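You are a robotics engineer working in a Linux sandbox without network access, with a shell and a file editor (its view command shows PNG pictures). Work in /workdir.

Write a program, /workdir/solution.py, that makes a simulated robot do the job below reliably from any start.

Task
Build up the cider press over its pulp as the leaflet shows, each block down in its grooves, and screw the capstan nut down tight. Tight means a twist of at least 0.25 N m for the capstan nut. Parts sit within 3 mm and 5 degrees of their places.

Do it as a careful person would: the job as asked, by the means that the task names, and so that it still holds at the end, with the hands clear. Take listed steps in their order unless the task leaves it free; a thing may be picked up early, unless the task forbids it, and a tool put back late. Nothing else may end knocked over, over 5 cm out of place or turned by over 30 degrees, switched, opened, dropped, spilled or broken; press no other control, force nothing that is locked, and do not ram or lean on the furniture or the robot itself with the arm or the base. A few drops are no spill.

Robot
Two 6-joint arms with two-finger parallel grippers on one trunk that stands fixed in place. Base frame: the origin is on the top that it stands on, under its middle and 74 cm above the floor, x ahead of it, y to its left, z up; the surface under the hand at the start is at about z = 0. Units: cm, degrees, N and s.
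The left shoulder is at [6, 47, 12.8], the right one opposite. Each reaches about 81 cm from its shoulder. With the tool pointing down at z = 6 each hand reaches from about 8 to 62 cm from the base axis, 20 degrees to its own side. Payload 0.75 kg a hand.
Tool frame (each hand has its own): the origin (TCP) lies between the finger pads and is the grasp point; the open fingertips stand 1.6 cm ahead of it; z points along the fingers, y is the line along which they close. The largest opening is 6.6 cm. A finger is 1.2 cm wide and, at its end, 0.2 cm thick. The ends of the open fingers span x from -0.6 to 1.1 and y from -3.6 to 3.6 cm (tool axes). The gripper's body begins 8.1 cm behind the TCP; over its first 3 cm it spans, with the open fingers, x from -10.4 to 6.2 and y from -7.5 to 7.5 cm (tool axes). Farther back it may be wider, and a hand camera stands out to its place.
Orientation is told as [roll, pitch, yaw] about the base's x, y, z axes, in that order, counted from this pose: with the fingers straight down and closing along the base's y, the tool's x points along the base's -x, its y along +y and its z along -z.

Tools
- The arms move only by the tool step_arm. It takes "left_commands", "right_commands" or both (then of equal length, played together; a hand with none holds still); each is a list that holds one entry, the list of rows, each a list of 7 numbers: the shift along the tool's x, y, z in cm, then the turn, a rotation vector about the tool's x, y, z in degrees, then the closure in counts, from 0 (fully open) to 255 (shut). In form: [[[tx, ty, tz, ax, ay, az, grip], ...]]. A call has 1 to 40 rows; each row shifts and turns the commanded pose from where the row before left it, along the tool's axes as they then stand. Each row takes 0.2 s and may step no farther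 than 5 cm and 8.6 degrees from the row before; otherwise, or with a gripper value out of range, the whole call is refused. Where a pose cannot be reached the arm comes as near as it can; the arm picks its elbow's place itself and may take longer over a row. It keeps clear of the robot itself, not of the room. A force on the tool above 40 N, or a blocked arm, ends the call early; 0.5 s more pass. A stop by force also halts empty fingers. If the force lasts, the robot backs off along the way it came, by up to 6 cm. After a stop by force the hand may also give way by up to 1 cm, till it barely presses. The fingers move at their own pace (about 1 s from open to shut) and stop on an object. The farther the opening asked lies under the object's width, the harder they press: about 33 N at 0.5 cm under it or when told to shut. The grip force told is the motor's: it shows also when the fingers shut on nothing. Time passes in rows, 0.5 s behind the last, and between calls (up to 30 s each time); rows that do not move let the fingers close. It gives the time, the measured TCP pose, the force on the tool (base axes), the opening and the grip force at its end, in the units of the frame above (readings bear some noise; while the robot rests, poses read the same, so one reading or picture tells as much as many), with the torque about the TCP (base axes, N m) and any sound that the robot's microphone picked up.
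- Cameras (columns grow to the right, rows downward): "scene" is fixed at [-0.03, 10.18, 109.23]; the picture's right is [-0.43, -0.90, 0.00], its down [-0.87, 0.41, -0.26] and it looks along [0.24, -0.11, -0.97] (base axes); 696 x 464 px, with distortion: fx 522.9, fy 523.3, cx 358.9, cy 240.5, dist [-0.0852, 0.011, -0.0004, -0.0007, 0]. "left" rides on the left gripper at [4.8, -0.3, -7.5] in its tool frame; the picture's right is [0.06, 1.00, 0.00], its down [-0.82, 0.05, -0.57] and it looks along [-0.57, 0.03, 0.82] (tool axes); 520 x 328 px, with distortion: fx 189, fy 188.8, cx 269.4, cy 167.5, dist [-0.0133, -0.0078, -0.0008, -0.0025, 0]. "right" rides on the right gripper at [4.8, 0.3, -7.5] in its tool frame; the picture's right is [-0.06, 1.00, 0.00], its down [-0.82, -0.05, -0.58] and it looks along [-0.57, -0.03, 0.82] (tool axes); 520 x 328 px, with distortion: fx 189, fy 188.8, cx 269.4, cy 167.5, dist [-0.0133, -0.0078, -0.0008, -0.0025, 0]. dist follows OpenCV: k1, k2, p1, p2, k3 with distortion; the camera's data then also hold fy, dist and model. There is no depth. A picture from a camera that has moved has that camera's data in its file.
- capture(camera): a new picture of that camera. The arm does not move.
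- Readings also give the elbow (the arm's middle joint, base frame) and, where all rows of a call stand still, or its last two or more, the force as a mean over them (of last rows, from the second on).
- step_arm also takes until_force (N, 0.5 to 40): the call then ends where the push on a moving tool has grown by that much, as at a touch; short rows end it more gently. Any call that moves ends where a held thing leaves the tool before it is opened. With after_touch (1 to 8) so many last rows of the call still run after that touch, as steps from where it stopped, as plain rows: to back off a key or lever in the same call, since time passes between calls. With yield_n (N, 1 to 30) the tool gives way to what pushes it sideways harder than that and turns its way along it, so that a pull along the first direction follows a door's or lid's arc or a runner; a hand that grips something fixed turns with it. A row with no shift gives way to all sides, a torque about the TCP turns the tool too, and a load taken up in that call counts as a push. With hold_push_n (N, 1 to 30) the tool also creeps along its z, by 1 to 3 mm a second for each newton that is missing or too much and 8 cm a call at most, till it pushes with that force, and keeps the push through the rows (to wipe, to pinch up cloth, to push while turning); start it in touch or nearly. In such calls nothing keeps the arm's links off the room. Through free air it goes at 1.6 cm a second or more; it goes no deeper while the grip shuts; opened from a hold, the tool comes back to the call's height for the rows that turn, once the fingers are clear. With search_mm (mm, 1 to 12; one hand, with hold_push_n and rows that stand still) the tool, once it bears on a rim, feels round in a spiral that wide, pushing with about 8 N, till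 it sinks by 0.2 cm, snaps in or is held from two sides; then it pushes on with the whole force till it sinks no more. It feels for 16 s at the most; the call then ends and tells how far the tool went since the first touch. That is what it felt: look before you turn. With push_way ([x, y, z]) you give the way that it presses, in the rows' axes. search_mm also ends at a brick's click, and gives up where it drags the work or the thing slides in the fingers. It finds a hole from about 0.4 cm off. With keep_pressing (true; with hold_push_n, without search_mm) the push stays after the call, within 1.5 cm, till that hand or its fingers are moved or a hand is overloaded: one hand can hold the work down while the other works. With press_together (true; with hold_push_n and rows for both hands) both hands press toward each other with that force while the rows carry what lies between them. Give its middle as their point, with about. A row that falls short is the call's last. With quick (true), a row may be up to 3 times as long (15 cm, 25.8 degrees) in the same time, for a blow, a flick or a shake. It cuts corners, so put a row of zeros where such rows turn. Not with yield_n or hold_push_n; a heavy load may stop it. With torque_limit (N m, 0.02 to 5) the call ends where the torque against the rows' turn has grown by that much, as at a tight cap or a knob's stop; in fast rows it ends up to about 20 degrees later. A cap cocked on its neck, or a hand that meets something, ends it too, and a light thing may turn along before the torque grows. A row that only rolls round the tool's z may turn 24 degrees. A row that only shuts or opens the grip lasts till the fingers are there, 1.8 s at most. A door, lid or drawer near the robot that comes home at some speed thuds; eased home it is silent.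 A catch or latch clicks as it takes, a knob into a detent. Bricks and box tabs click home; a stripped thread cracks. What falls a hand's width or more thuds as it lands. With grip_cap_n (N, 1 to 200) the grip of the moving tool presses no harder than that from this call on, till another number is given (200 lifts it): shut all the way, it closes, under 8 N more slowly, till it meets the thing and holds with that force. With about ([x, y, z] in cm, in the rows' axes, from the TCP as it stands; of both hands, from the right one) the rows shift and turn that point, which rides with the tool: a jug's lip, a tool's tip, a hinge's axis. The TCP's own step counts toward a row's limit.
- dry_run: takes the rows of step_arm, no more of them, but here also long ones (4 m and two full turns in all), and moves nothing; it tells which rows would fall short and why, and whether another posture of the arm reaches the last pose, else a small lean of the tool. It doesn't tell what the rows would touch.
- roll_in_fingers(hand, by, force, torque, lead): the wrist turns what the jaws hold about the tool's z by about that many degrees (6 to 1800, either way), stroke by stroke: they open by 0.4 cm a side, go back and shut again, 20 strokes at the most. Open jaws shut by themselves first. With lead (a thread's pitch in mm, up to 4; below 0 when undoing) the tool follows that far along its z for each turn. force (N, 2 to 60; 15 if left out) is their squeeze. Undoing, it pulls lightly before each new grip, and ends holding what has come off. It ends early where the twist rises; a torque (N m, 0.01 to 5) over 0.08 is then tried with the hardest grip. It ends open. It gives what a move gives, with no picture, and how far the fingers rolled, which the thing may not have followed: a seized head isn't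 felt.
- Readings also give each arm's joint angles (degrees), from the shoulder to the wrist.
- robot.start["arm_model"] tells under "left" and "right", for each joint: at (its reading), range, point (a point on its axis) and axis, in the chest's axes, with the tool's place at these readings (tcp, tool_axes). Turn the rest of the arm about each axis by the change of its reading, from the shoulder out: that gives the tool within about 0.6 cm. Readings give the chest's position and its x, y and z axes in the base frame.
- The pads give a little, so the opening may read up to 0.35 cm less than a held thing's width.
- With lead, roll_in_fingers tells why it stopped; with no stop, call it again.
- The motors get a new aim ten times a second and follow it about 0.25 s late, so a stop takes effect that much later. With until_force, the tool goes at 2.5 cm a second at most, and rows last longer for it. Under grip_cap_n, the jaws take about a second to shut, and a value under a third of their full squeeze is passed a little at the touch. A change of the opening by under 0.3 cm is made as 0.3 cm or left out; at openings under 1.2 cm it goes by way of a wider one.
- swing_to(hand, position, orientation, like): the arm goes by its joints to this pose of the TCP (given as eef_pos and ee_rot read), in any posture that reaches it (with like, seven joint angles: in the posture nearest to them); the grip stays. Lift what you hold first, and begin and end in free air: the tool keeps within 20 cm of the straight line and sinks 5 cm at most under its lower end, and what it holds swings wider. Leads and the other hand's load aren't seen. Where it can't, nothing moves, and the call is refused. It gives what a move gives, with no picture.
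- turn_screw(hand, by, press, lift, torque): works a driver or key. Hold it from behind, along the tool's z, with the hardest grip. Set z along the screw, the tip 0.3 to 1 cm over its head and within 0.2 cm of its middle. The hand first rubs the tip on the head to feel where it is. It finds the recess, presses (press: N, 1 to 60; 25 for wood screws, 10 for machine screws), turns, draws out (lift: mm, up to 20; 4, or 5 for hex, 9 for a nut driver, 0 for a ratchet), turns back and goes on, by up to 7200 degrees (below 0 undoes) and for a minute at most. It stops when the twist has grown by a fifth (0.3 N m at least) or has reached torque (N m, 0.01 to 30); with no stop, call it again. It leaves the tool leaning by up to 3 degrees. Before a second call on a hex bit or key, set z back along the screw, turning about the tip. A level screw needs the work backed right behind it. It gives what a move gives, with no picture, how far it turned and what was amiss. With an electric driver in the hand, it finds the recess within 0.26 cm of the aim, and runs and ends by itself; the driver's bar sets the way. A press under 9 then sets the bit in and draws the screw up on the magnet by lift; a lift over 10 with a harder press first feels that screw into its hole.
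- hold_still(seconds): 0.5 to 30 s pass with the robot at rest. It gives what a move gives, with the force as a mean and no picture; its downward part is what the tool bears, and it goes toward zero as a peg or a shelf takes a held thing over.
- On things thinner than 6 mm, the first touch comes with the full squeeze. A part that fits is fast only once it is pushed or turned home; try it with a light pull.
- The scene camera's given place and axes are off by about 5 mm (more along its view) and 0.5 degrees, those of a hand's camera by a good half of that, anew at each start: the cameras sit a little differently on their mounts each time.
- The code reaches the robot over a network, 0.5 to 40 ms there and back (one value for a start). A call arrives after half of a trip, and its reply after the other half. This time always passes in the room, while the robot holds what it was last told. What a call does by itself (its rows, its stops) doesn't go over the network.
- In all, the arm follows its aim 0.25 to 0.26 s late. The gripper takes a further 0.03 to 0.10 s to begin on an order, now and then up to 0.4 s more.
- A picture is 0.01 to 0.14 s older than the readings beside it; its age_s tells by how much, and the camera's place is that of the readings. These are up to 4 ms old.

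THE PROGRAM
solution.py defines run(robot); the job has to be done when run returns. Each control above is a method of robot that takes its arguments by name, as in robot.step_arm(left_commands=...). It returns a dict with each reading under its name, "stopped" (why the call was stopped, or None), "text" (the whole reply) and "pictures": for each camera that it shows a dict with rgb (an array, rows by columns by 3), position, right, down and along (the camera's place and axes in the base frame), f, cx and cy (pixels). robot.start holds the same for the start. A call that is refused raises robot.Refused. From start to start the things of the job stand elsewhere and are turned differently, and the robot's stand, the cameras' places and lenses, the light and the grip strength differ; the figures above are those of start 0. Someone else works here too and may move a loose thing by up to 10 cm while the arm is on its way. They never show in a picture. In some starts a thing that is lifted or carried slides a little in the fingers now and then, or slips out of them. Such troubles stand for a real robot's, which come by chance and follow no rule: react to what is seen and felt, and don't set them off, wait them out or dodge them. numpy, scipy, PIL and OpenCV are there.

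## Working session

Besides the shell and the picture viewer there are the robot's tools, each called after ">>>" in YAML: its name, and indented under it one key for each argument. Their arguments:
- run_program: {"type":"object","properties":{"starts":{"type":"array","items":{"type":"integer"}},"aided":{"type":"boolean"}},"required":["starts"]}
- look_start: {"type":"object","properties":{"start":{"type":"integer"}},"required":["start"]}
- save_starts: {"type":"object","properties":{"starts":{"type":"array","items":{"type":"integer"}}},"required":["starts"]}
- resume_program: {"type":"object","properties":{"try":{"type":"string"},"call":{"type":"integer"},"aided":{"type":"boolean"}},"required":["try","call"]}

Start 0 reads:
t: 0.0
left_eef_pos: [28.05, 6.82, 29.19]
left_ee_rot: [0.8, 0.4, -0.4]
left_contact_force: [-0.2, 0.1, -0.1]
left_ft_torque: [-0.03, 0.02, 0.01]
left_opening: 6.6
left_grasp_force: 0.0
left_joint angles: [61.2, 26.5, 0.0, 39.6, 0.0, 114.8, 60.9]
left_elbow: [15.01, 30.62, 36.99]
right_eef_pos: [28.88, -20.38, 29.29]
right_ee_rot: [-0.7, 0.5, 0.1]
right_contact_force: [0.0, -0.6, 0.0]
right_ft_torque: [0.04, -0.01, 0.0]
right_opening: 6.6
right_grasp_force: 0.1
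right_joint angles: [49.3, 0.3, 0.0, 77.2, 0.0, 103.4, 49.1]
right_elbow: [10.0, -42.42, 42.79]
chest position: [-0.0, -0.01, 12.8]
chest axes: [[1.0, -0.0004, 0.0], [0.0004, 1.0, 0.0], [0.0, 0.0, 1.0]]
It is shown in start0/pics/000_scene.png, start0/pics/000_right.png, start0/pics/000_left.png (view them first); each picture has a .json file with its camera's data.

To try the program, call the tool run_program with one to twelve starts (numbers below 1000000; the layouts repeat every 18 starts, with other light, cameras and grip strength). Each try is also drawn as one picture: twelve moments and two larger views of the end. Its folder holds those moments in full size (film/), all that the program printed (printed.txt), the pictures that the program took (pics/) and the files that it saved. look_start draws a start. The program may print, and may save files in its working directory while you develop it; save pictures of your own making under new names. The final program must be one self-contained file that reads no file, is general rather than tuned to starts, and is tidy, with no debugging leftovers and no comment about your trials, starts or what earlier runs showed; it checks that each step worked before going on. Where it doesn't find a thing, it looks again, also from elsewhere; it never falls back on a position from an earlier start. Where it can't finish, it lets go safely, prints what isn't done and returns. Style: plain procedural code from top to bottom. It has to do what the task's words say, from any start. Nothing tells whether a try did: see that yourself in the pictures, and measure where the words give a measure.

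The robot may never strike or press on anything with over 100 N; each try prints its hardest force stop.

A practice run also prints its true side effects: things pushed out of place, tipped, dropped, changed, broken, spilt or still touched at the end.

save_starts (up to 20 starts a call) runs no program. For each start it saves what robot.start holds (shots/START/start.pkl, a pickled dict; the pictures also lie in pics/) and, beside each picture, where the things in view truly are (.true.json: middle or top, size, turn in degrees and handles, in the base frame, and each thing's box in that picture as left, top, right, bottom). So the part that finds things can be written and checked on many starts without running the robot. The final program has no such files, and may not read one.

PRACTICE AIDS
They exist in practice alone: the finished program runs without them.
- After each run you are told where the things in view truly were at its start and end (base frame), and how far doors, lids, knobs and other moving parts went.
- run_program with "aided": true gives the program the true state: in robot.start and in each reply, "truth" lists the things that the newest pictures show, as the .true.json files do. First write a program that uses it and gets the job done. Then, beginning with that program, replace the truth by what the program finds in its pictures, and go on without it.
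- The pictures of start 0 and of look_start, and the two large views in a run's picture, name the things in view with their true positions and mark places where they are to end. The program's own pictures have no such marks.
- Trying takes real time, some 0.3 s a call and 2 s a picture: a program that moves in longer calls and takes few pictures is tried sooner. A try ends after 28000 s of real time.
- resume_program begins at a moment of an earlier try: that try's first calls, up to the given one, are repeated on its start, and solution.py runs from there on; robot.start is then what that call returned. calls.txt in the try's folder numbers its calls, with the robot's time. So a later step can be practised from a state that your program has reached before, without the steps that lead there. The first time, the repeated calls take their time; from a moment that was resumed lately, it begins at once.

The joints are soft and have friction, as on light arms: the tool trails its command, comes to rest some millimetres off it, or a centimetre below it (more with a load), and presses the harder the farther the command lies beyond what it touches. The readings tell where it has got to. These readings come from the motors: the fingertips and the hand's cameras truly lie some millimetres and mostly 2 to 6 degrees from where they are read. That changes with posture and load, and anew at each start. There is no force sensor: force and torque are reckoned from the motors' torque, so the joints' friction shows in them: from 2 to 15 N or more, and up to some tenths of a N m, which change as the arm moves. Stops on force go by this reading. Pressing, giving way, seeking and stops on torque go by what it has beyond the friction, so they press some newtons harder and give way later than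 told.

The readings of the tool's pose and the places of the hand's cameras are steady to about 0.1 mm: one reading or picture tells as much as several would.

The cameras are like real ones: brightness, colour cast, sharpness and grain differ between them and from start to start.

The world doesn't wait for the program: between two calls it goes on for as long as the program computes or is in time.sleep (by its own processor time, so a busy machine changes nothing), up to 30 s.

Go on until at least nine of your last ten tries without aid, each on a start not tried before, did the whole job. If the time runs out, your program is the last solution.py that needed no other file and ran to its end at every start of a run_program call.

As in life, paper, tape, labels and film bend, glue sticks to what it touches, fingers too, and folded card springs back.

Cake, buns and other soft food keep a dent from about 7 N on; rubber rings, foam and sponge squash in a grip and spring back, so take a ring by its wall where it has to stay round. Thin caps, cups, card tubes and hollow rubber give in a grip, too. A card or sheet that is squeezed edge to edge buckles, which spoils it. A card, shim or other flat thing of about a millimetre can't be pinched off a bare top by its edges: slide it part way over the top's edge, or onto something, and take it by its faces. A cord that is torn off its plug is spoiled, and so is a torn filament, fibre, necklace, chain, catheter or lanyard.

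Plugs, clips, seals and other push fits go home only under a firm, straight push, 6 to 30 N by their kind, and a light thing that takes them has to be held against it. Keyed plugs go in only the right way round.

```bash
cd /workdir; ls -laR . | head -50; cat start0/pics/*.json
```

```text
.:
total 16
drwxr-xr-x  4 agent agent 4096 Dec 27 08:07 .
drwxr-xr-x 22 root  root  4096 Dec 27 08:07 ..
drwxr-xr-x  2 agent agent 4096 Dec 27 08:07 pics
drwxr-xr-x  3 agent agent 4096 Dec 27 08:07 start0

./pics:
total 8
drwxr-xr-x 2 agent agent 4096 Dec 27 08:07 .
drwxr-xr-x 4 agent agent 4096 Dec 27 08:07 ..

./start0:
total 12
drwxr-xr-x 3 agent agent 4096 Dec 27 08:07 .
drwxr-xr-x 4 agent agent 4096 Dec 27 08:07 ..
drwxr-xr-x 2 agent agent 4096 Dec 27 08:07 pics

./start0/pics:
total 1044
drwxr-xr-x 2 agent agent   4096 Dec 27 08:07 .
drwxr-xr-x 3 agent agent   4096 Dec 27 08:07 ..
-rw-r--r-- 1 agent agent    274 Jan  1  1970 000_left.json
-rw-r--r-- 1 agent agent 282988 Jan  1  1970 000_left.png
-rw-r--r-- 1 agent agent    279 Jan  1  1970 000_right.json
-rw-r--r-- 1 agent agent 252255 Jan  1  1970 000_right.png
-rw-r--r-- 1 agent agent    275 Jan  1  1970 000_scene.json
-rw-r--r-- 1 agent agent 506185 Jan  1  1970 000_scene.png
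{"position": [23.42, 6.54, 36.77], "right": [-0.0531, 0.9985, 0.0152], "down": [0.8208, 0.0349, 0.5702], "along": [0.5688, 0.0428, -0.8213], "f": 189.0, "cx": 269.4, "cy": 167.5, "fy": 188.8, "dist": [-0.0133, -0.0078, -0.0008, -0.0025, 0], "model": "radial", "age_s": 0.05}{"position": [24.19, -20.06, 36.82], "right": [0.0582, 0.9983, -0.0112], "down": [0.8216, -0.0415, 0.5685], "along": [0.5671, -0.0423, -0.8226], "f": 189.0, "cx": 269.4, "cy": 167.5, "fy": 188.8, "dist": [-0.0133, -0.0078, -0.0008, -0.0025, 0], "model": "radial", "age_s": 0.046}{"position": [-0.03, 10.18, 109.23], "right": [-0.4256, -0.9049, 0.0], "down": [-0.8735, 0.4108, -0.2612], "along": [0.2363, -0.1111, -0.9653], "f": 522.9, "cx": 358.9, "cy": 240.5, "fy": 523.3, "dist": [-0.0852, 0.011, -0.0004, -0.0007, 0], "model": "radial", "age_s": 0.11}
```

View /workdir/start0/pics/000_scene.png

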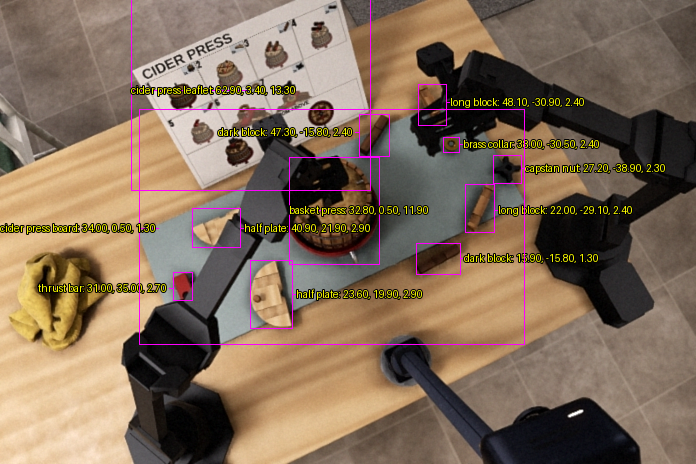

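View /workdir/start0/pics/000_right.png

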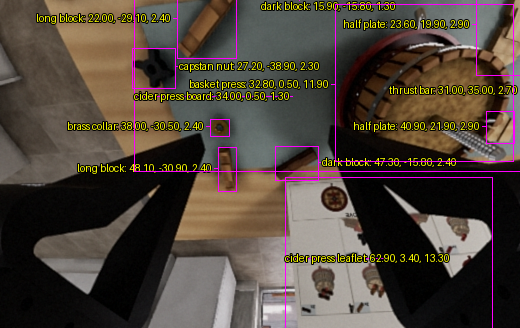

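View /workdir/start0/pics/000_left.png

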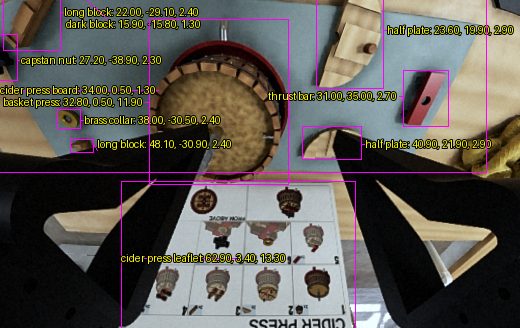

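>>> save_starts:
  starts: [0,1,2,3,4,5,6,7,8,9,10,11,12,13,14,15,16,17]

```text
shots/0: start.pkl, pics/000_scene.true.json, pics/000_right.true.json, pics/000_left.true.json
shots/1: start.pkl, pics/000_scene.true.json, pics/000_right.true.json, pics/000_left.true.json
shots/2: start.pkl, pics/000_scene.true.json, pics/000_right.true.json, pics/000_left.true.json
shots/3: start.pkl, pics/000_scene.true.json, pics/000_right.true.json, pics/000_left.true.json
shots/4: start.pkl, pics/000_scene.true.json, pics/000_right.true.json, pics/000_left.true.json
shots/5: start.pkl, pics/000_scene.true.json, pics/000_right.true.json, pics/000_left.true.json
shots/6: start.pkl, pics/000_scene.true.json, pics/000_right.true.json, pics/000_left.true.json
shots/7: start.pkl, pics/000_scene.true.json, pics/000_right.true.json, pics/000_left.true.json
shots/8: start.pkl, pics/000_scene.true.json, pics/000_right.true.json, pics/000_left.true.json
shots/9: start.pkl, pics/000_scene.true.json, pics/000_right.true.json, pics/000_left.true.json
shots/10: start.pkl, pics/000_scene.true.json, pics/000_right.true.json, pics/000_left.true.json
shots/11: start.pkl, pics/000_scene.true.json, pics/000_right.true.json, pics/000_left.true.json
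shots/12: start.pkl, pics/000_scene.true.json, pics/000_right.true.json, pics/000_left.true.json
shots/13: start.pkl, pics/000_scene.true.json, pics/000_right.true.json, pics/000_left.true.json
shots/14: start.pkl, pics/000_scene.true.json, pics/000_right.true.json, pics/000_left.true.json
shots/15: start.pkl, pics/000_scene.true.json, pics/000_right.true.json, pics/000_left.true.json
shots/16: start.pkl, pics/000_scene.true.json, pics/000_right.true.json, pics/000_left.true.json
shots/17: start.pkl, pics/000_scene.true.json, pics/000_right.true.json, pics/000_left.true.json
```

```bash
cd /workdir; nproc; free -g; python3 -c "
import numpy, scipy, cv2, PIL, sys; print(sys.version, numpy.__version__, scipy.__version__, cv2.__version__, PIL.__version__)"; pip list 2>/dev/null
```

```text
2
               total        used        free      shared  buff/cache   available
Mem:               3           0           3           0           0           3
Swap:              0           0           0
3.13.15 (main, Aug  5 2026, 12:25:43) [GCC 15.3.0] 2.3.5 1.16.1 4.12.0 12.3.0
```

```bash
cd /workdir; ls shots/0 shots/0/pics; cat shots/0/pics/000_scene.true.json; echo; python3 -c "
import pickle
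d=pickle.load(open('shots/0/start.pkl','rb'))
for k,v in d.items():
    if k=='pictures':
        for c,p in v.items(): print(c,{a:(b if a!='rgb' else b.shape) for a,b in p.items()})
    else: print(k,':',v)
"
```

```text
shots/0:
pics
start.pkl

shots/0/pics:
000_left.json
000_left.png
000_left.true.json
000_right.json
000_right.png
000_right.true.json
000_scene.json
000_scene.png
000_scene.true.json
{"time_s": 0.0, "things": [{"name": "half plate", "centre": [23.6, 19.9, 2.9], "size": [14.1, 6.8, 3.5], "yaw": -9.0, "tilt": 0, "foot_top_z": [1.1, 4.6], "box": [250, 260, 292, 328]}, {"name": "half plate", "centre": [40.9, 21.9, 2.9], "size": [14.1, 6.8, 3.5], "yaw": 91.0, "tilt": 0, "foot_top_z": [1.1, 4.6], "box": [192, 208, 240, 247]}, {"name": "long block", "centre": [22.0, -29.1, 2.4], "size": [10.4, 2.0, 2.6], "yaw": -52.0, "tilt": 0, "foot_top_z": [1.1, 3.7], "box": [465, 184, 494, 232]}, {"name": "long block", "centre": [48.1, -30.9, 2.4], "size": [10.4, 2.0, 2.6], "yaw": 178.0, "tilt": 0, "foot_top_z": [1.1, 3.7], "box": [418, 84, 446, 125]}, {"name": "dark block", "centre": [15.9, -15.8, 1.3], "size": [9.6, 2.0, 2.6], "yaw": -87.0, "tilt": 0, "foot_top_z": [0.0, 2.6], "box": [416, 243, 460, 274]}, {"name": "dark block", "centre": [47.3, -15.8, 2.4], "size": [9.6, 2.0, 2.6], "yaw": -57.0, "tilt": 0, "foot_top_z": [1.1, 3.7], "box": [359, 114, 389, 156]}, {"name": "thrust bar", "centre": [31.0, 35.0, 2.7], "size": [9.2, 2.8, 1.2], "yaw": 0.0, "tilt": 0, "foot_top_z": [2.1, 3.3], "box": [173, 272, 192, 300]}, {"name": "brass collar", "centre": [38.0, -30.5, 2.4], "size": [3.4, 3.2, 0.6], "yaw": -90.0, "tilt": 0, "foot_top_z": [2.1, 2.7], "box": [443, 137, 459, 152]}, {"name": "capstan nut", "centre": [27.2, -38.9, 2.3], "size": [5.8, 5.8, 2.4], "yaw": 70.0, "tilt":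 0, "foot_top_z": [1.1, 3.5], "box": [493, 155, 521, 183]}, {"name": "basket press", "centre": [32.8, 0.5, 11.9], "size": [19.6, 22.0, 21.6], "yaw": -90.0, "tilt": 0, "foot_top_z": [1.1, 22.7], "box": [289, 157, 379, 264]}, {"name": "cider press board", "centre": [34.0, 0.5, 1.3], "size": [80.0, 30.0, 2.5], "yaw": -90.0, "tilt": 0, "foot_top_z": [0.0, 2.5], "box": [139, 109, 524, 344]}, {"name": "cider press leaflet", "centre": [62.9, 3.4, 13.3], "size": [42.0, 19.3, 26.5], "yaw": -88.0, "tilt": 0, "foot_top_z": [0.0, 26.5], "box": [131, -12, 370, 190]}]}
stopped : None
text : t: 0.0
left_eef_pos: [28.05, 6.82, 29.19]
left_ee_rot: [0.8, 0.4, -0.4]
left_contact_force: [-0.2, 0.1, -0.1]
left_ft_torque: [-0.03, 0.02, 0.01]
left_opening: 6.6
left_grasp_force: 0.0
left_joint angles: [61.2, 26.5, 0.0, 39.6, 0.0, 114.8, 60.9]
left_elbow: [15.01, 30.62, 36.99]
right_eef_pos: [28.88, -20.38, 29.29]
right_ee_rot: [-0.7, 0.5, 0.1]
right_contact_force: [0.0, -0.6, 0.0]
right_ft_torque: [0.04, -0.01, 0.0]
right_opening: 6.6
right_grasp_force: 0.1
right_joint angles: [49.3, 0.3, 0.0, 77.2, 0.0, 103.4, 49.1]
right_elbow: [10.0, -42.42, 42.79]
chest position: [-0.0, -0.01, 12.8]
chest axes: [[1.0, -0.0004, 0.0], [0.0004, 1.0, 0.0], [0.0, 0.0, 1.0]]
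t : 0.0
left_eef_pos : [28.05, 6.82, 29.19]
left_ee_rot : [0.8, 0.4, -0.4]
left_contact_force : [-0.2, 0.1, -0.1]
left_ft_torque : [-0.03, 0.02, 0.01]
left_opening : 6.6
left_grasp_force : 0.0
left_joint angles : [61.2, 26.5, 0.0, 39.6, 0.0, 114.8, 60.9]
left_elbow : [15.01, 30.62, 36.99]
right_eef_pos : [28.88, -20.38, 29.29]
right_ee_rot : [-0.7, 0.5, 0.1]
right_contact_force : [0.0, -0.6, 0.0]
right_ft_torque : [0.04, -0.01, 0.0]
right_opening : 6.6
right_grasp_force : 0.1
right_joint angles : [49.3, 0.3, 0.0, 77.2, 0.0, 103.4, 49.1]
right_elbow : [10.0, -42.42, 42.79]
chest position : [-0.0, -0.01, 12.8]
chest axes : [[1.0, -0.0004, 0.0], [0.0004, 1.0, 0.0], [0.0, 0.0, 1.0]]
scene {'position': array([-3.0000e-02,  1.0180e+01,  1.0923e+02]), 'right': array([-0.4256, -0.9049,  0.    ]), 'down': array([-0.8735,  0.4108, -0.2612]), 'along': array([ 0.2363, -0.1111, -0.9653]), 'f': 522.9, 'cx': 358.9, 'cy': 240.5, 'fy': 523.3, 'dist': array([-0.0852,  0.011 , -0.0004, -0.0007,  0.    ]), 'model': 'radial', 'age_s': 0.11, 'rgb': (464, 696, 3)}
right {'position': array([ 24.19, -20.06,  36.82]), 'right': array([ 0.0582,  0.9983, -0.0112]), 'down': array([ 0.8216, -0.0415,  0.5685]), 'along': array([ 0.5671, -0.0423, -0.8226]), 'f': 189.0, 'cx': 269.4, 'cy': 167.5, 'fy': 188.8, 'dist': array([-0.0133, -0.0078, -0.0008, -0.0025,  0.    ]), 'model': 'radial', 'age_s': 0.046, 'rgb': (328, 520, 3)}
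left {'position': array([23.42,  6.54, 36.77]), 'right': array([-0.0531,  0.9985,  0.0152]), 'down': array([0.8208, 0.0349, 0.5702]), 'along': array([ 0.5688,  0.0428, -0.8213]), 'f': 189.0, 'cx': 269.4, 'cy': 167.5, 'fy': 188.8, 'dist': array([-0.0133, -0.0078, -0.0008, -0.0025,  0.    ]), 'model': 'radial', 'age_s': 0.05, 'rgb': (328, 520, 3)}
arm_model : {'left': {'at': [61.24, 26.49, 0.0, 39.6, 0.0, 114.84, 60.86], 'range': [[-175.0, 175.0], [-104.0, 70.0], [0.0, 0.0], [2.0, 178.0], [-175.0, 175.0], [-105.0, 126.0], [-175.0, 175.0]], 'point': [[6.0, 47.0, -4.8], [6.0, 47.0, 0.0], [6.0, 47.0, 0.0], [15.0, 30.6, 24.2], [23.8, 14.57, 32.31], [28.19, 6.56, 36.36], [28.11, 6.7, 25.89]], 'axis': [[0.0, 0.0, -1.0], [0.8767, 0.4811, 0.0], [0.0, 0.0, 0.0], [0.8767, 0.4811, 0.0], [-0.4398, 0.8014, -0.4054], [0.8767, 0.4811, 0.0], [0.0077, -0.0141, 0.9999]], 'slides': [False, False, False, False, False, False, False], 'tcp': [28.05, 6.84, 16.39], 'tool_axes': [[-1.0, 0.0059, 0.007], [0.006, 0.9999, 0.014], [-0.0069, 0.0141, -0.9999]]}, 'right': {'at': [49.35, 0.31, 0.0, 77.17, -0.03, 103.37, 49.14], 'range': [[-175.0, 175.0], [-104.0, 70.0], [0.0, 0.0], [2.0, 178.0], [-175.0, 175.0], [-105.0, 126.0], [-175.0, 175.0]], 'point': [[6.0, -47.0, -4.8], [6.0, -47.0, 0.0], [6.0, -47.0, 0.0], [9.99, -42.36, 29.97], [22.71, -27.55, 34.3], [29.07, -20.14, 36.47], [28.97, -20.26, 26.0]], 'axis': [[0.0, 0.0, 1.0], [-0.7587, 0.6515, 0.0], [0.0, 0.0, 0.0], [-0.7587, 0.6515, 0.0], [0.636, 0.7406, 0.2167], [-0.7586, 0.6516, -0.0005], [-0.0093, -0.0117, -0.9999]], 'slides': [False, False, False, False, False, False, False], 'tcp': [28.89, -20.37, 16.5], 'tool_axes': [[-1.0, -0.0026, 0.0086], [-0.0027, 0.9999, -0.0117], [-0.0085, -0.0117, -0.9999]]}}
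```

```bash
cd /workdir; mkdir -p v; python3 -c "
import cv2
im=cv2.imread('shots/0/pics/000_scene.png')
cv2.imwrite('v/a.png',cv2.resize(im[0:350,110:550],None,fx=3.5,fy=3.5,interpolation=cv2.INTER_CUBIC))
im=cv2.imread('shots/0/pics/000_left.png')
cv2.imwrite('v/b.png',cv2.resize(im[::-1,::-1],None,fx=3,fy=3,interpolation=cv2.INTER_CUBIC))
import numpy as np
ims=[cv2.imread(f'shots/{i}/pics/000_scene.png') for i in range(18)]
for k in range(3):
    rows=[np.hstack(ims[k*6+j*2:k*6+j*2+2]) for j in range(3)]
    cv2.imwrite(f'v/s{k}.png',np.vstack(rows))
"
```

```text
(no output)
```

View /workdir/v/a.png

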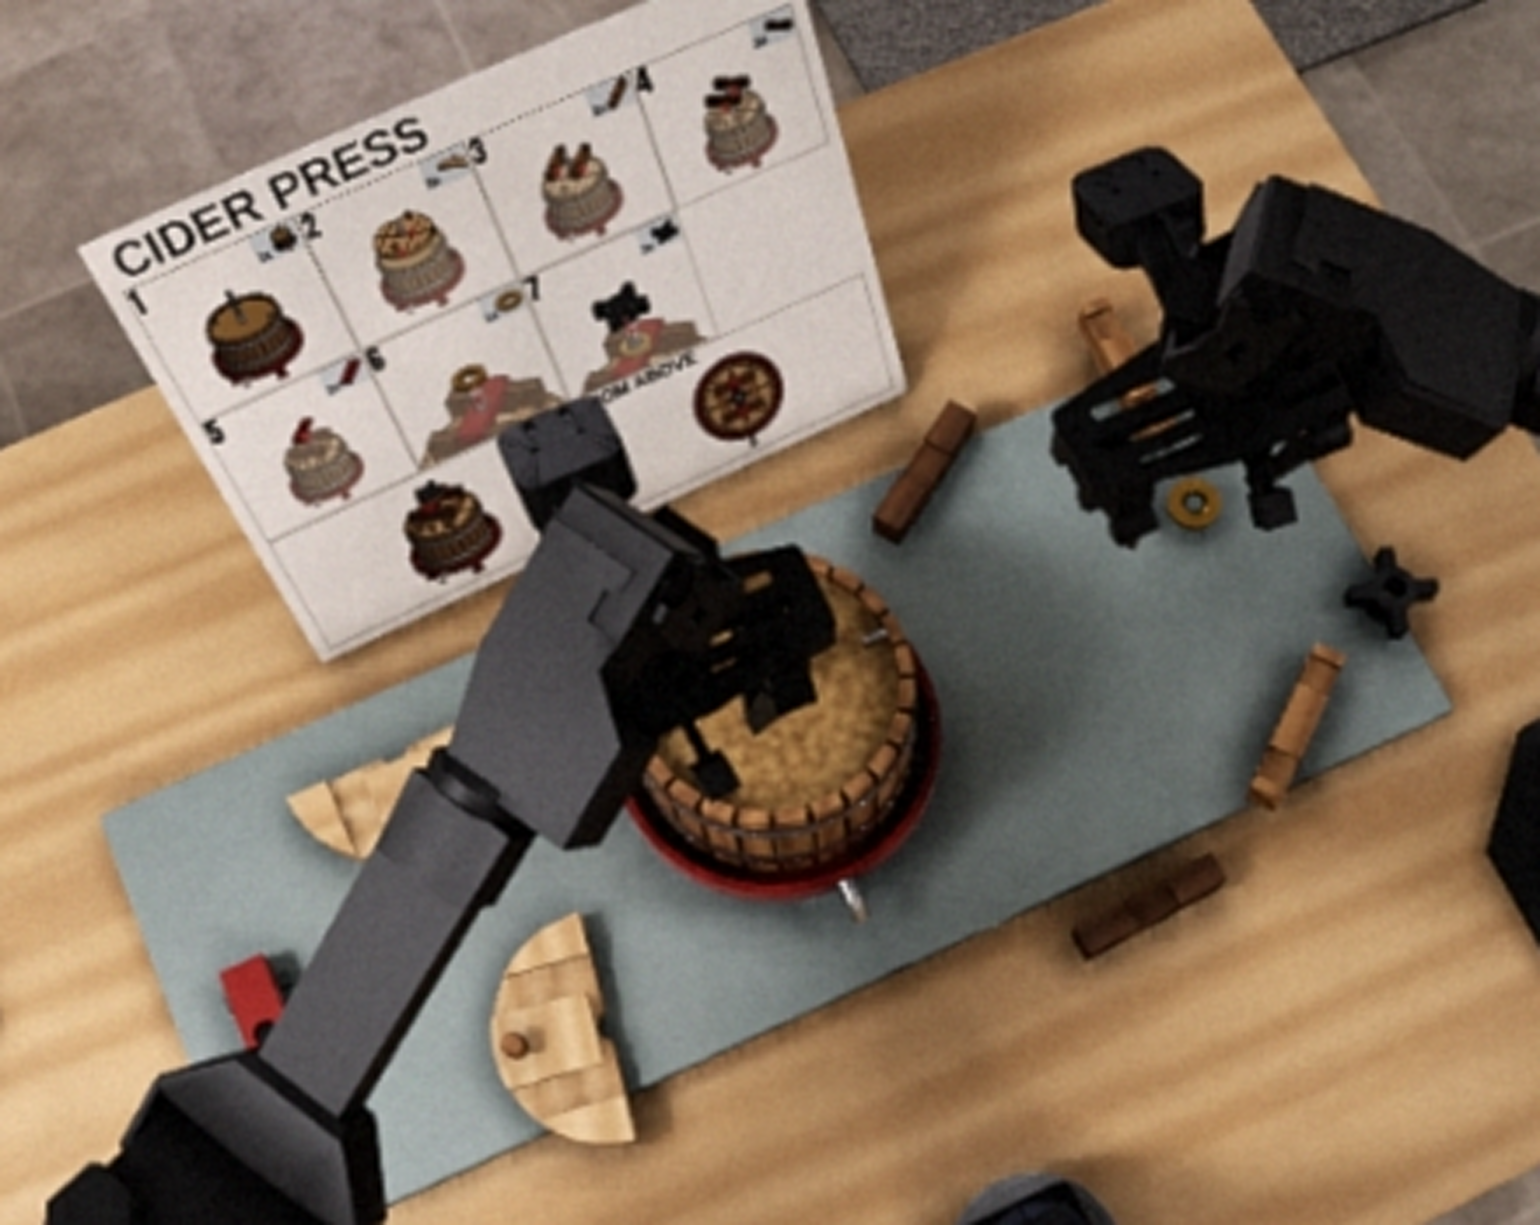

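View /workdir/v/b.png

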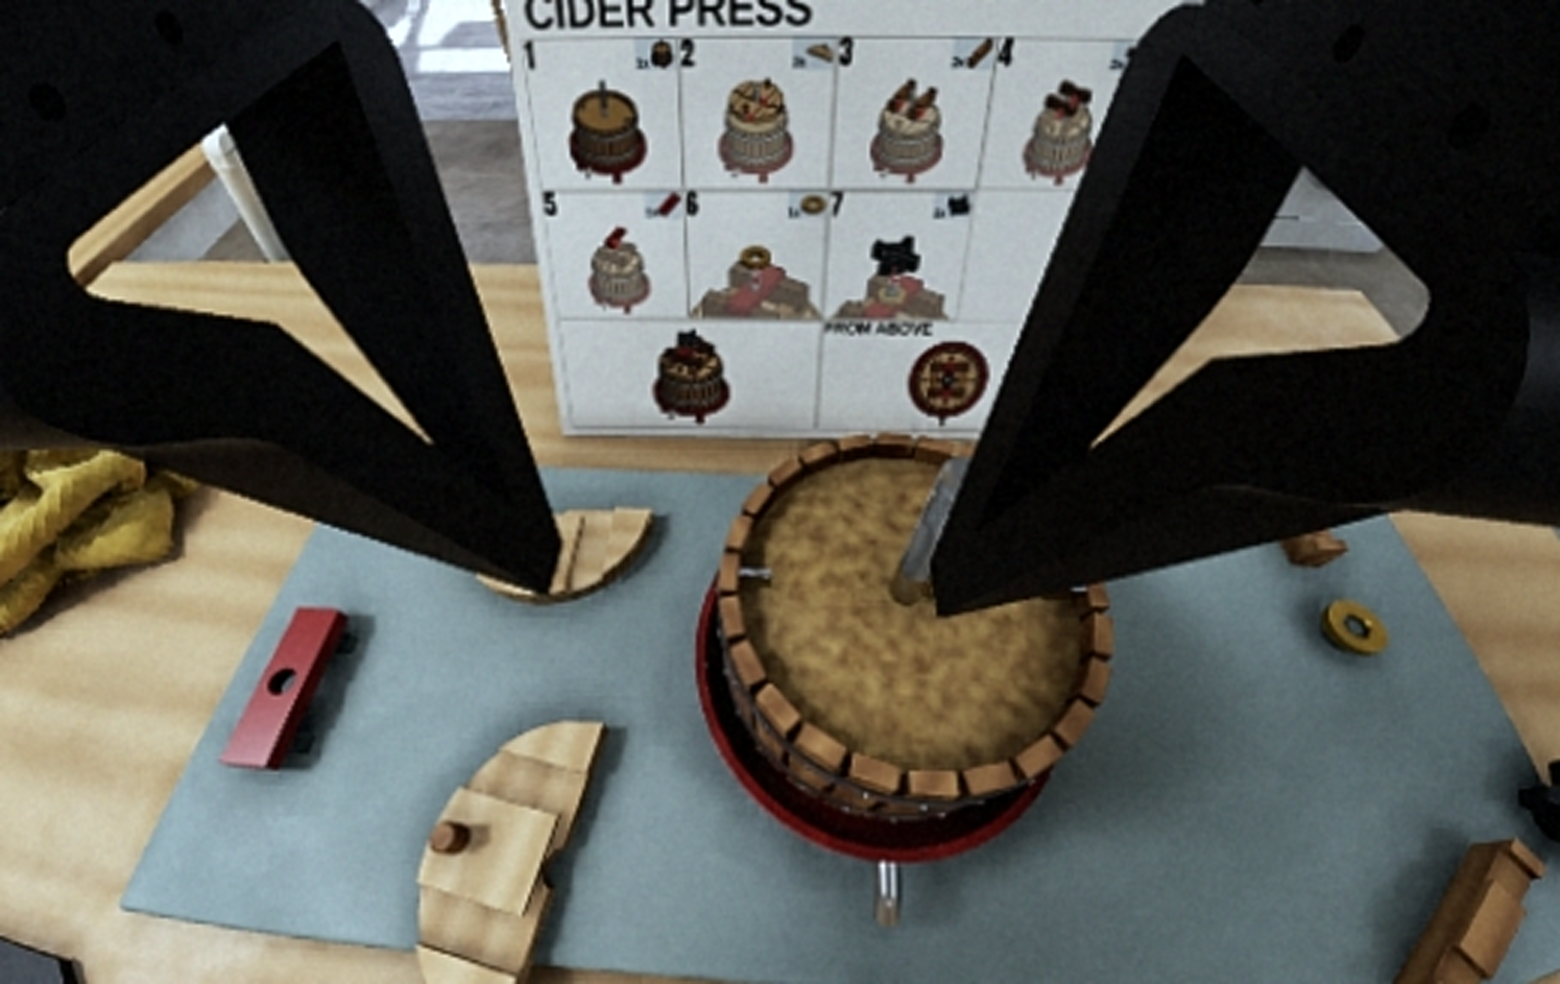

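View /workdir/v/s0.png

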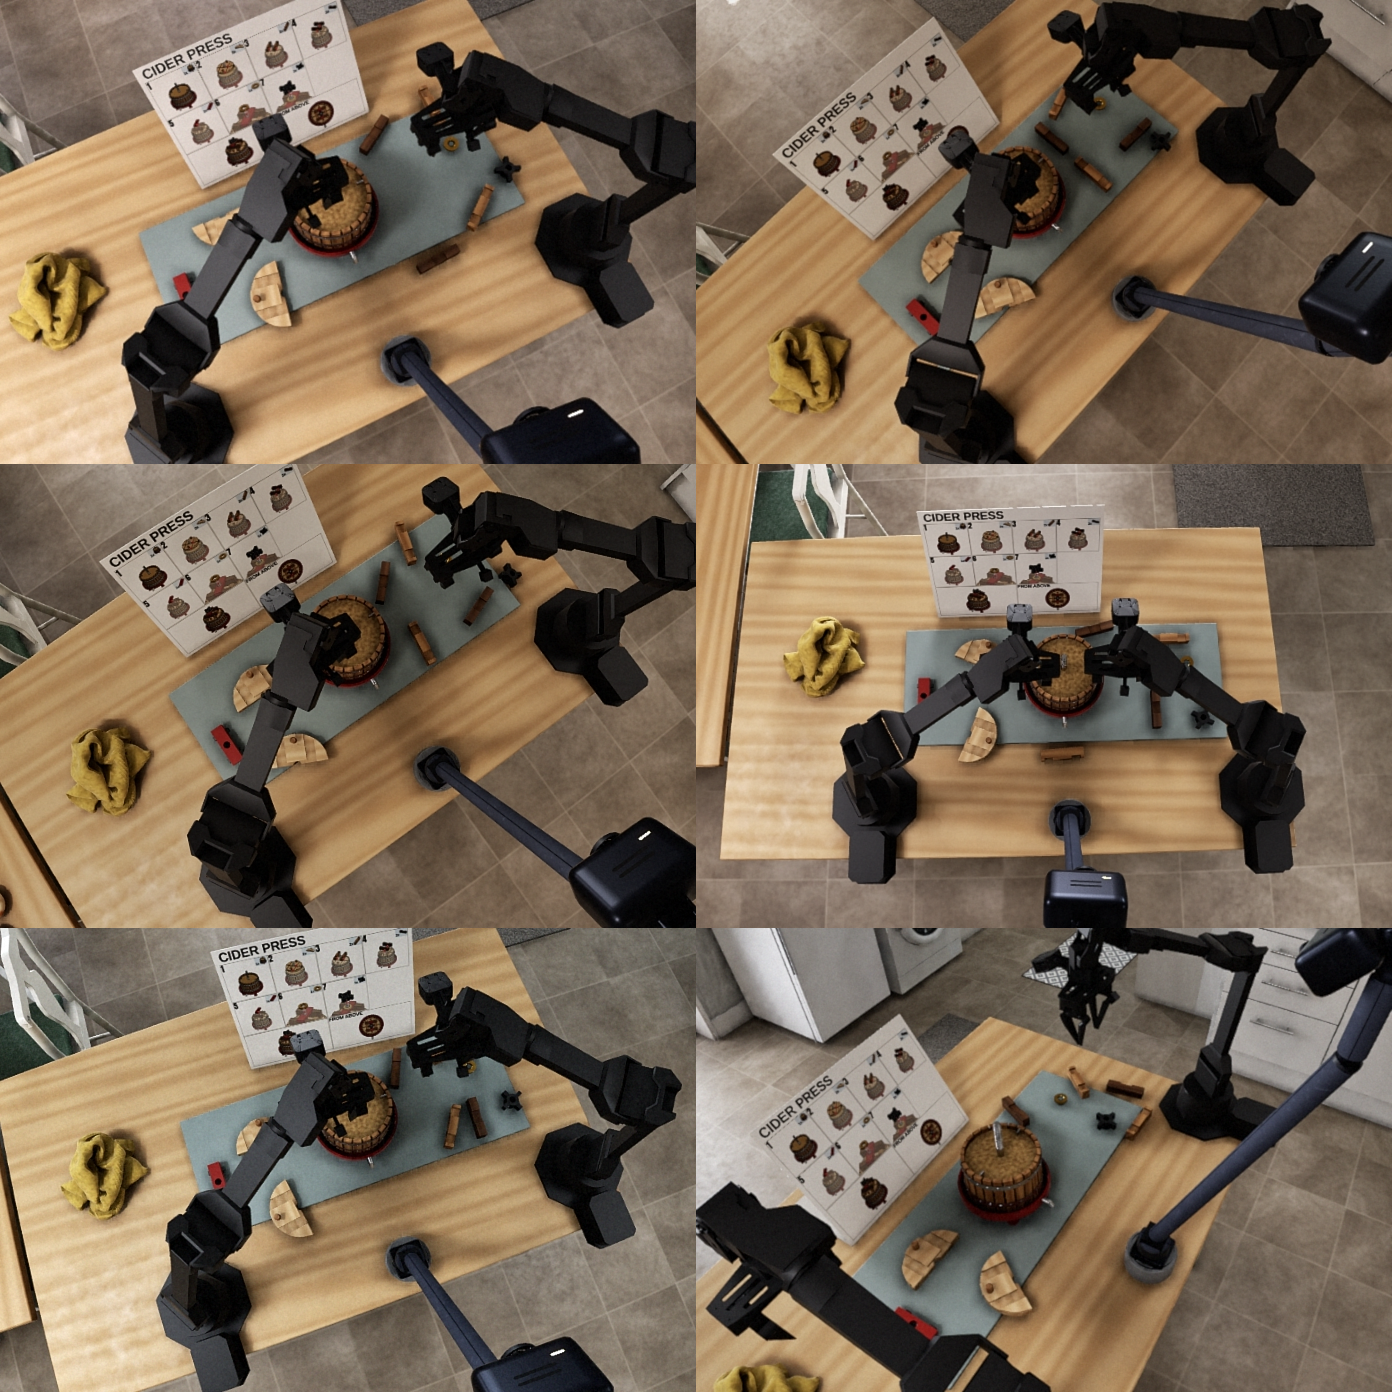

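View /workdir/v/s1.png

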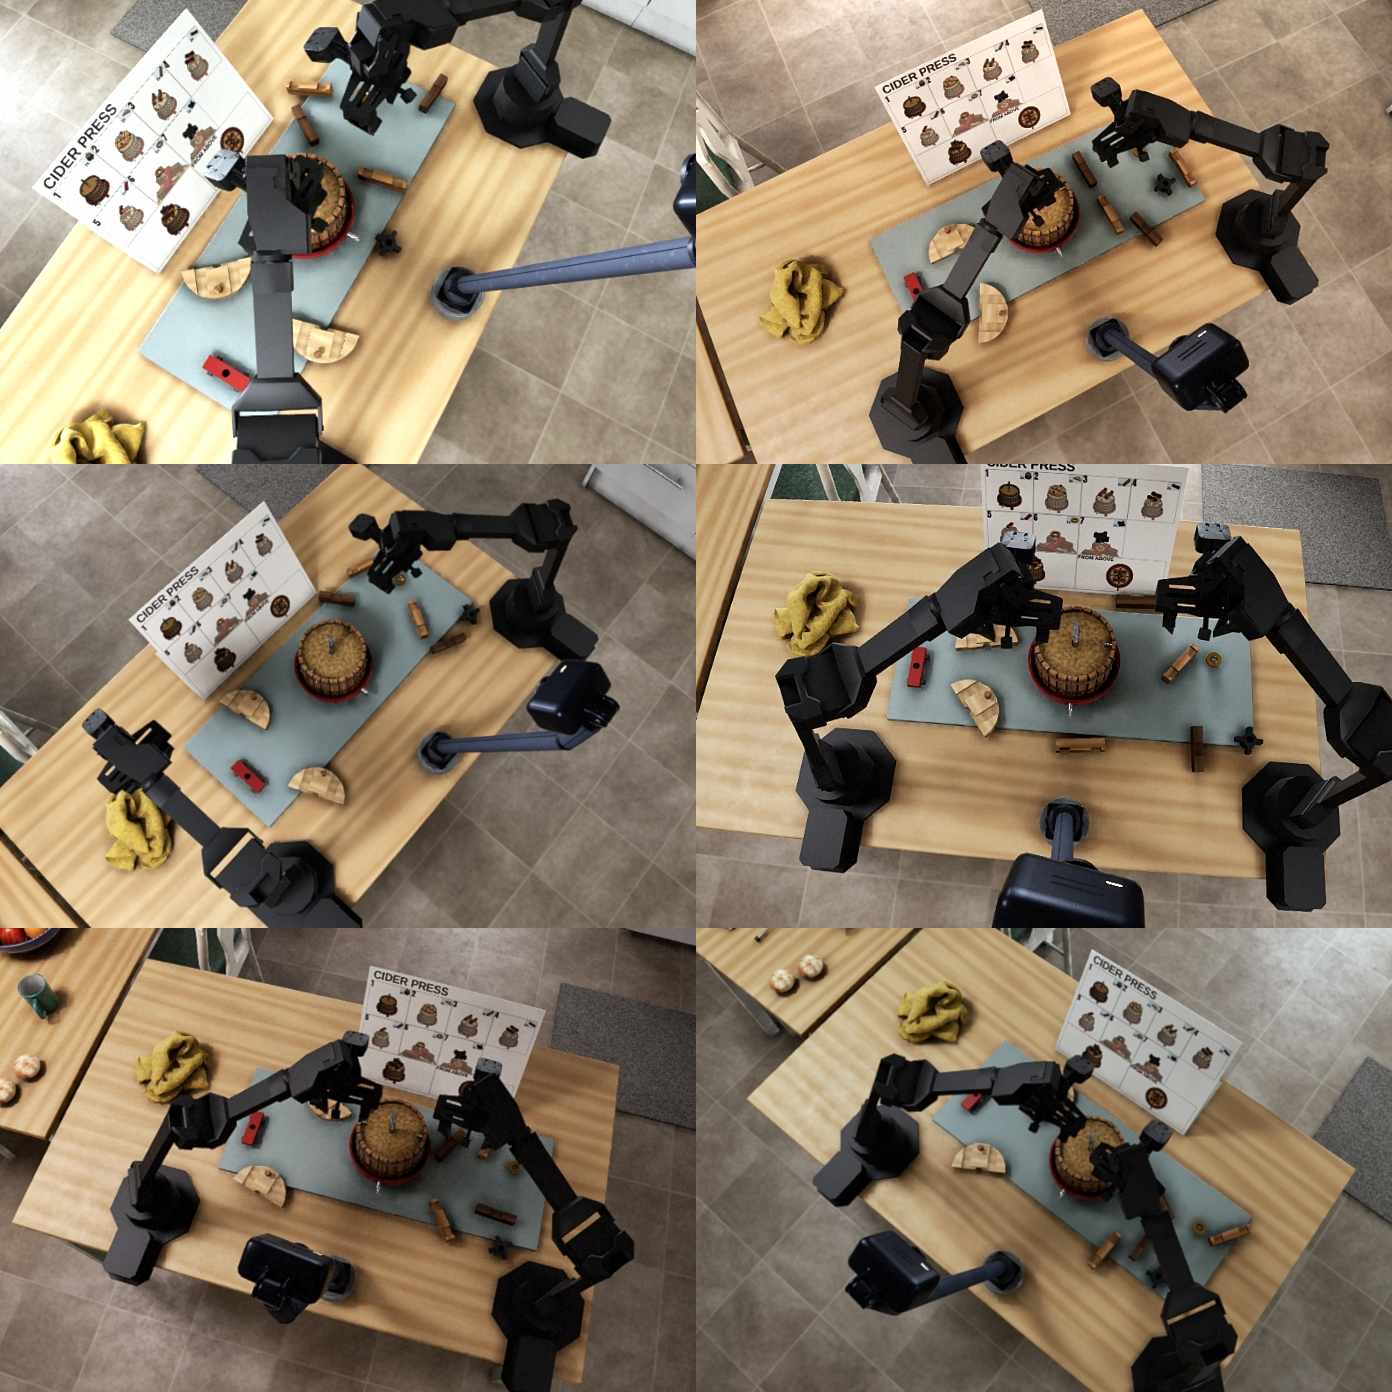

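View /workdir/v/s2.png

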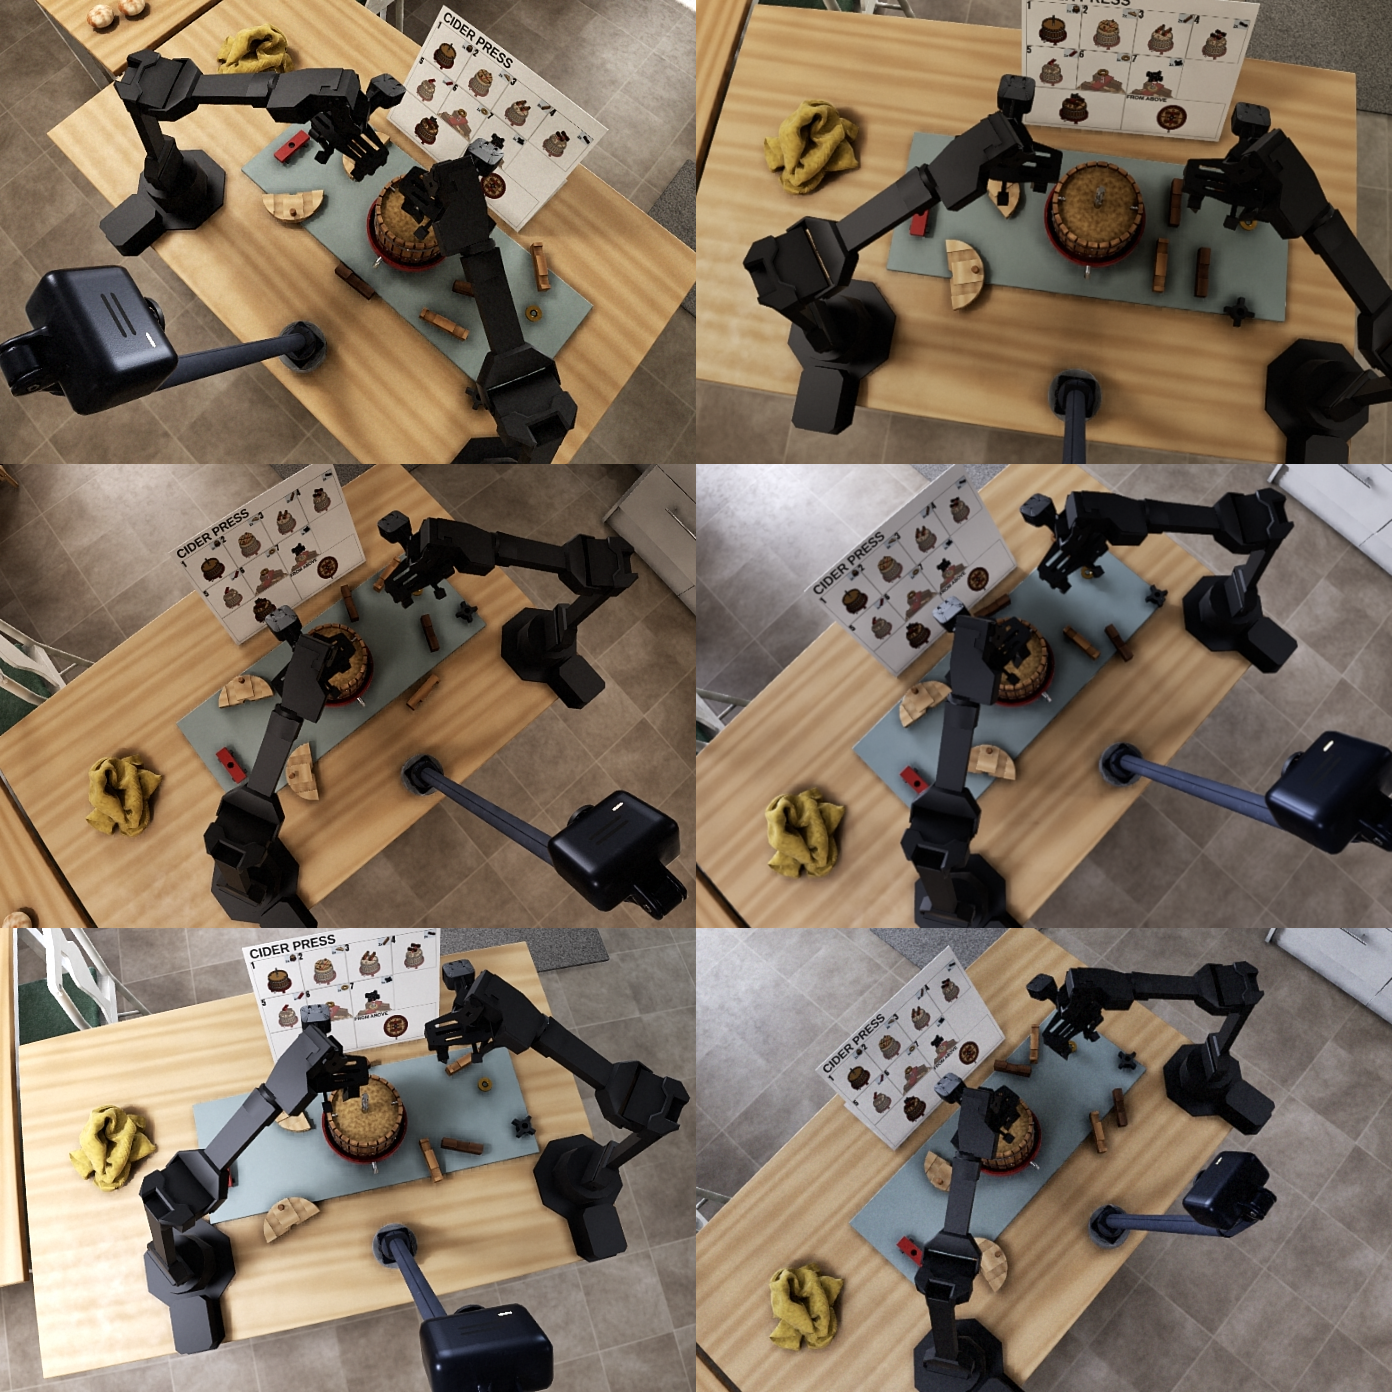

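```bash
cd /workdir; python3 -c "
import json,pickle,numpy as np
for i in range(18):
    t=json.load(open(f'shots/{i}/pics/000_scene.true.json'))['things']
    d=pickle.load(open(f'shots/{i}/start.pkl','rb'))
    p=d['pictures']['scene']
    print(i,'cam',p['position'].round(0),p['along'].round(2),round(p['f']),'L',np.round(d['left_eef_pos']),'R',np.round(d['right_eef_pos']), d['chest position'], d['arm_model']['left']['point'][0],d['arm_model']['right']['point'][0])
    print('   ',' | '.join('%s %.0f,%.0f,%.1f y%.0f'%(x['name'].split()[0][:4]+x['name'].split()[-1][:2],*x['centre'][:2],x['foot_top_z'][0],x['yaw'])+('' if x['tilt']==0 else ' T%d'%x['tilt']) for x in t))
"
```

```text
0 cam [ -0.  10. 109.] [ 0.24 -0.11 -0.97] 523 L [28.  7. 29.] R [ 29. -20.  29.] [-0.0, -0.01, 12.8] [6.0, 47.0, -4.8] [6.0, -47.0, -4.8]
    halfpl 24,20,1.1 y-9 | halfpl 41,22,1.1 y91 | longbl 22,-29,1.1 y-52 | longbl 48,-31,1.1 y178 | darkbl 16,-16,0.0 y-87 | darkbl 47,-16,1.1 y-57 | thruba 31,35,2.1 y0 | brasco 38,-30,2.1 y-90 | capsnu 27,-39,1.1 y70 | baskpr 33,0,1.1 y-90 | cidebo 34,0,0.0 y-90 | cidele 63,3,0.0 y-88
1 cam [  4.  20. 105.] [ 0.16 -0.17 -0.97] 465 L [27. 10. 29.] R [ 30. -18.  29.] [-0.0, 0.01, 12.8] [6.0, 47.0, -4.8] [6.0, -47.0, -4.8]
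    halfpl 22,20,1.1 y-117 | halfpl 39,22,1.1 y-90 | longbl 26,-16,1.1 y0 | longbl 46,-25,1.1 y109 | darkbl 26,-30,1.1 y89 | darkbl 40,-16,1.1 y0 | thruba 31,35,2.1 y0 | brasco 38,-30,2.1 y-90 | capsnu 20,-33,1.1 y-94 | baskpr 33,0,1.1 y-90 | cidebo 34,0,0.0 y-90 | cidele 63,10,0.0 y-91
2 cam [ 10.  14. 111.] [ 0.11 -0.08 -0.99] 486 L [27.  9. 29.] R [ 29. -21.  29.] [-0.0, 0.02, 12.82] [6.0, 47.0, -4.8] [6.0, -47.0, -4.8]
    halfpl 22,23,1.1 y-116 | halfpl 39,22,1.1 y-90 | longbl 25,-14,1.1 y-9 | longbl 47,-25,1.1 y-18 | darkbl 24,-30,1.1 y-70 | darkbl 42,-15,1.1 y136 | thruba 31,35,2.1 y0 | brasco 38,-30,2.1 y-90 | capsnu 26,-41,-0.9 y64 T23 | baskpr 33,0,1.1 y-90 | cidebo 34,0,0.0 y-90 | cidele 63,11,0.0 y-92
3 cam [ -4.   3. 142.] [ 0.22 -0.   -0.98] 586 L [27. 10. 29.] R [ 27. -11.  32.] [0.0, -0.01, 12.8] [6.0, 47.0, -4.8] [6.0, -47.0, -4.8]
    halfpl 20,21,1.1 y158 | halfpl 42,20,1.1 y-113 | longbl 16,1,0.0 y94 T90 | longbl 44,-26,1.1 y90 | darkbl 26,-22,1.1 y0 | darkbl 47,-8,1.1 y104 | thruba 31,35,2.1 y0 | brasco 38,-30,2.1 y-90 | capsnu 24,-33,1.1 y61 | baskpr 33,0,1.1 y-90 | cidebo 34,0,0.0 y-90 | cidele 62,12,0.0 y-90
4 cam [  5.  10. 109.] [ 0.18 -0.06 -0.98] 465 L [28.  6. 29.] R [ 31. -16.  29.] [-0.0, 0.02, 12.8] [6.0, 47.0, -4.8] [6.0, -47.0, -4.8]
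    halfpl 19,22,0.9 y8 T2 | halfpl 39,22,1.1 y-90 | longbl 25,-21,1.1 y148 | longbl 43,-28,1.1 y-84 | darkbl 25,-27,1.1 y-6 | darkbl 43,-13,1.1 y-24 | thruba 31,35,2.1 y0 | brasco 38,-30,2.1 y-90 | capsnu 26,-37,1.1 y-156 | baskpr 33,0,1.1 y-90 | cidebo 34,0,0.0 y-90 | cidele 63,-2,0.0 y-97
5 cam [-11.  55.  93.] [ 0.32 -0.55 -0.77] 526 L [30. 47. 32.] R [ 28. -22.  33.] [0.0, 0.02, 12.79] [6.0, 47.0, -4.8] [6.0, -47.0, -4.8]Traceback (most recent call last):
  File "<string>", line 8, in <module>
    print('   ',' | '.join('%s %.0f,%.0f,%.1f y%.0f'%(x['name'].split()[0][:4]+x['name'].split()[-1][:2],*x['centre'][:2],x['foot_top_z'][0],x['yaw'])+('' if x['tilt']==0 else ' T%d'%x['tilt']) for x in t))
                ~~~~~~~~~~^^^^^^^^^^^^^^^^^^^^^^^^^^^^^^^^^^^^^^^^^^^^^^^^^^^^^^^^^^^^^^^^^^^^^^^^^^^^^^^^^^^^^^^^^^^^^^^^^^^^^^^^^^^^^^^^^^^^^^^^^^^^^^^^^^^^^^^^^^^^^^^^^^^^^^^^^^^^^^^^^^^^^^^^^^^^^^^^^^^
  File "<string>", line 8, in <genexpr>
    print('   ',' | '.join('%s %.0f,%.0f,%.1f y%.0f'%(x['name'].split()[0][:4]+x['name'].split()[-1][:2],*x['centre'][:2],x['foot_top_z'][0],x['yaw'])+('' if x['tilt']==0 else ' T%d'%x['tilt']) for x in t))
                                                                                                                          ~^^^^^^^^^^^^^^
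KeyError: 'foot_top_z'
```

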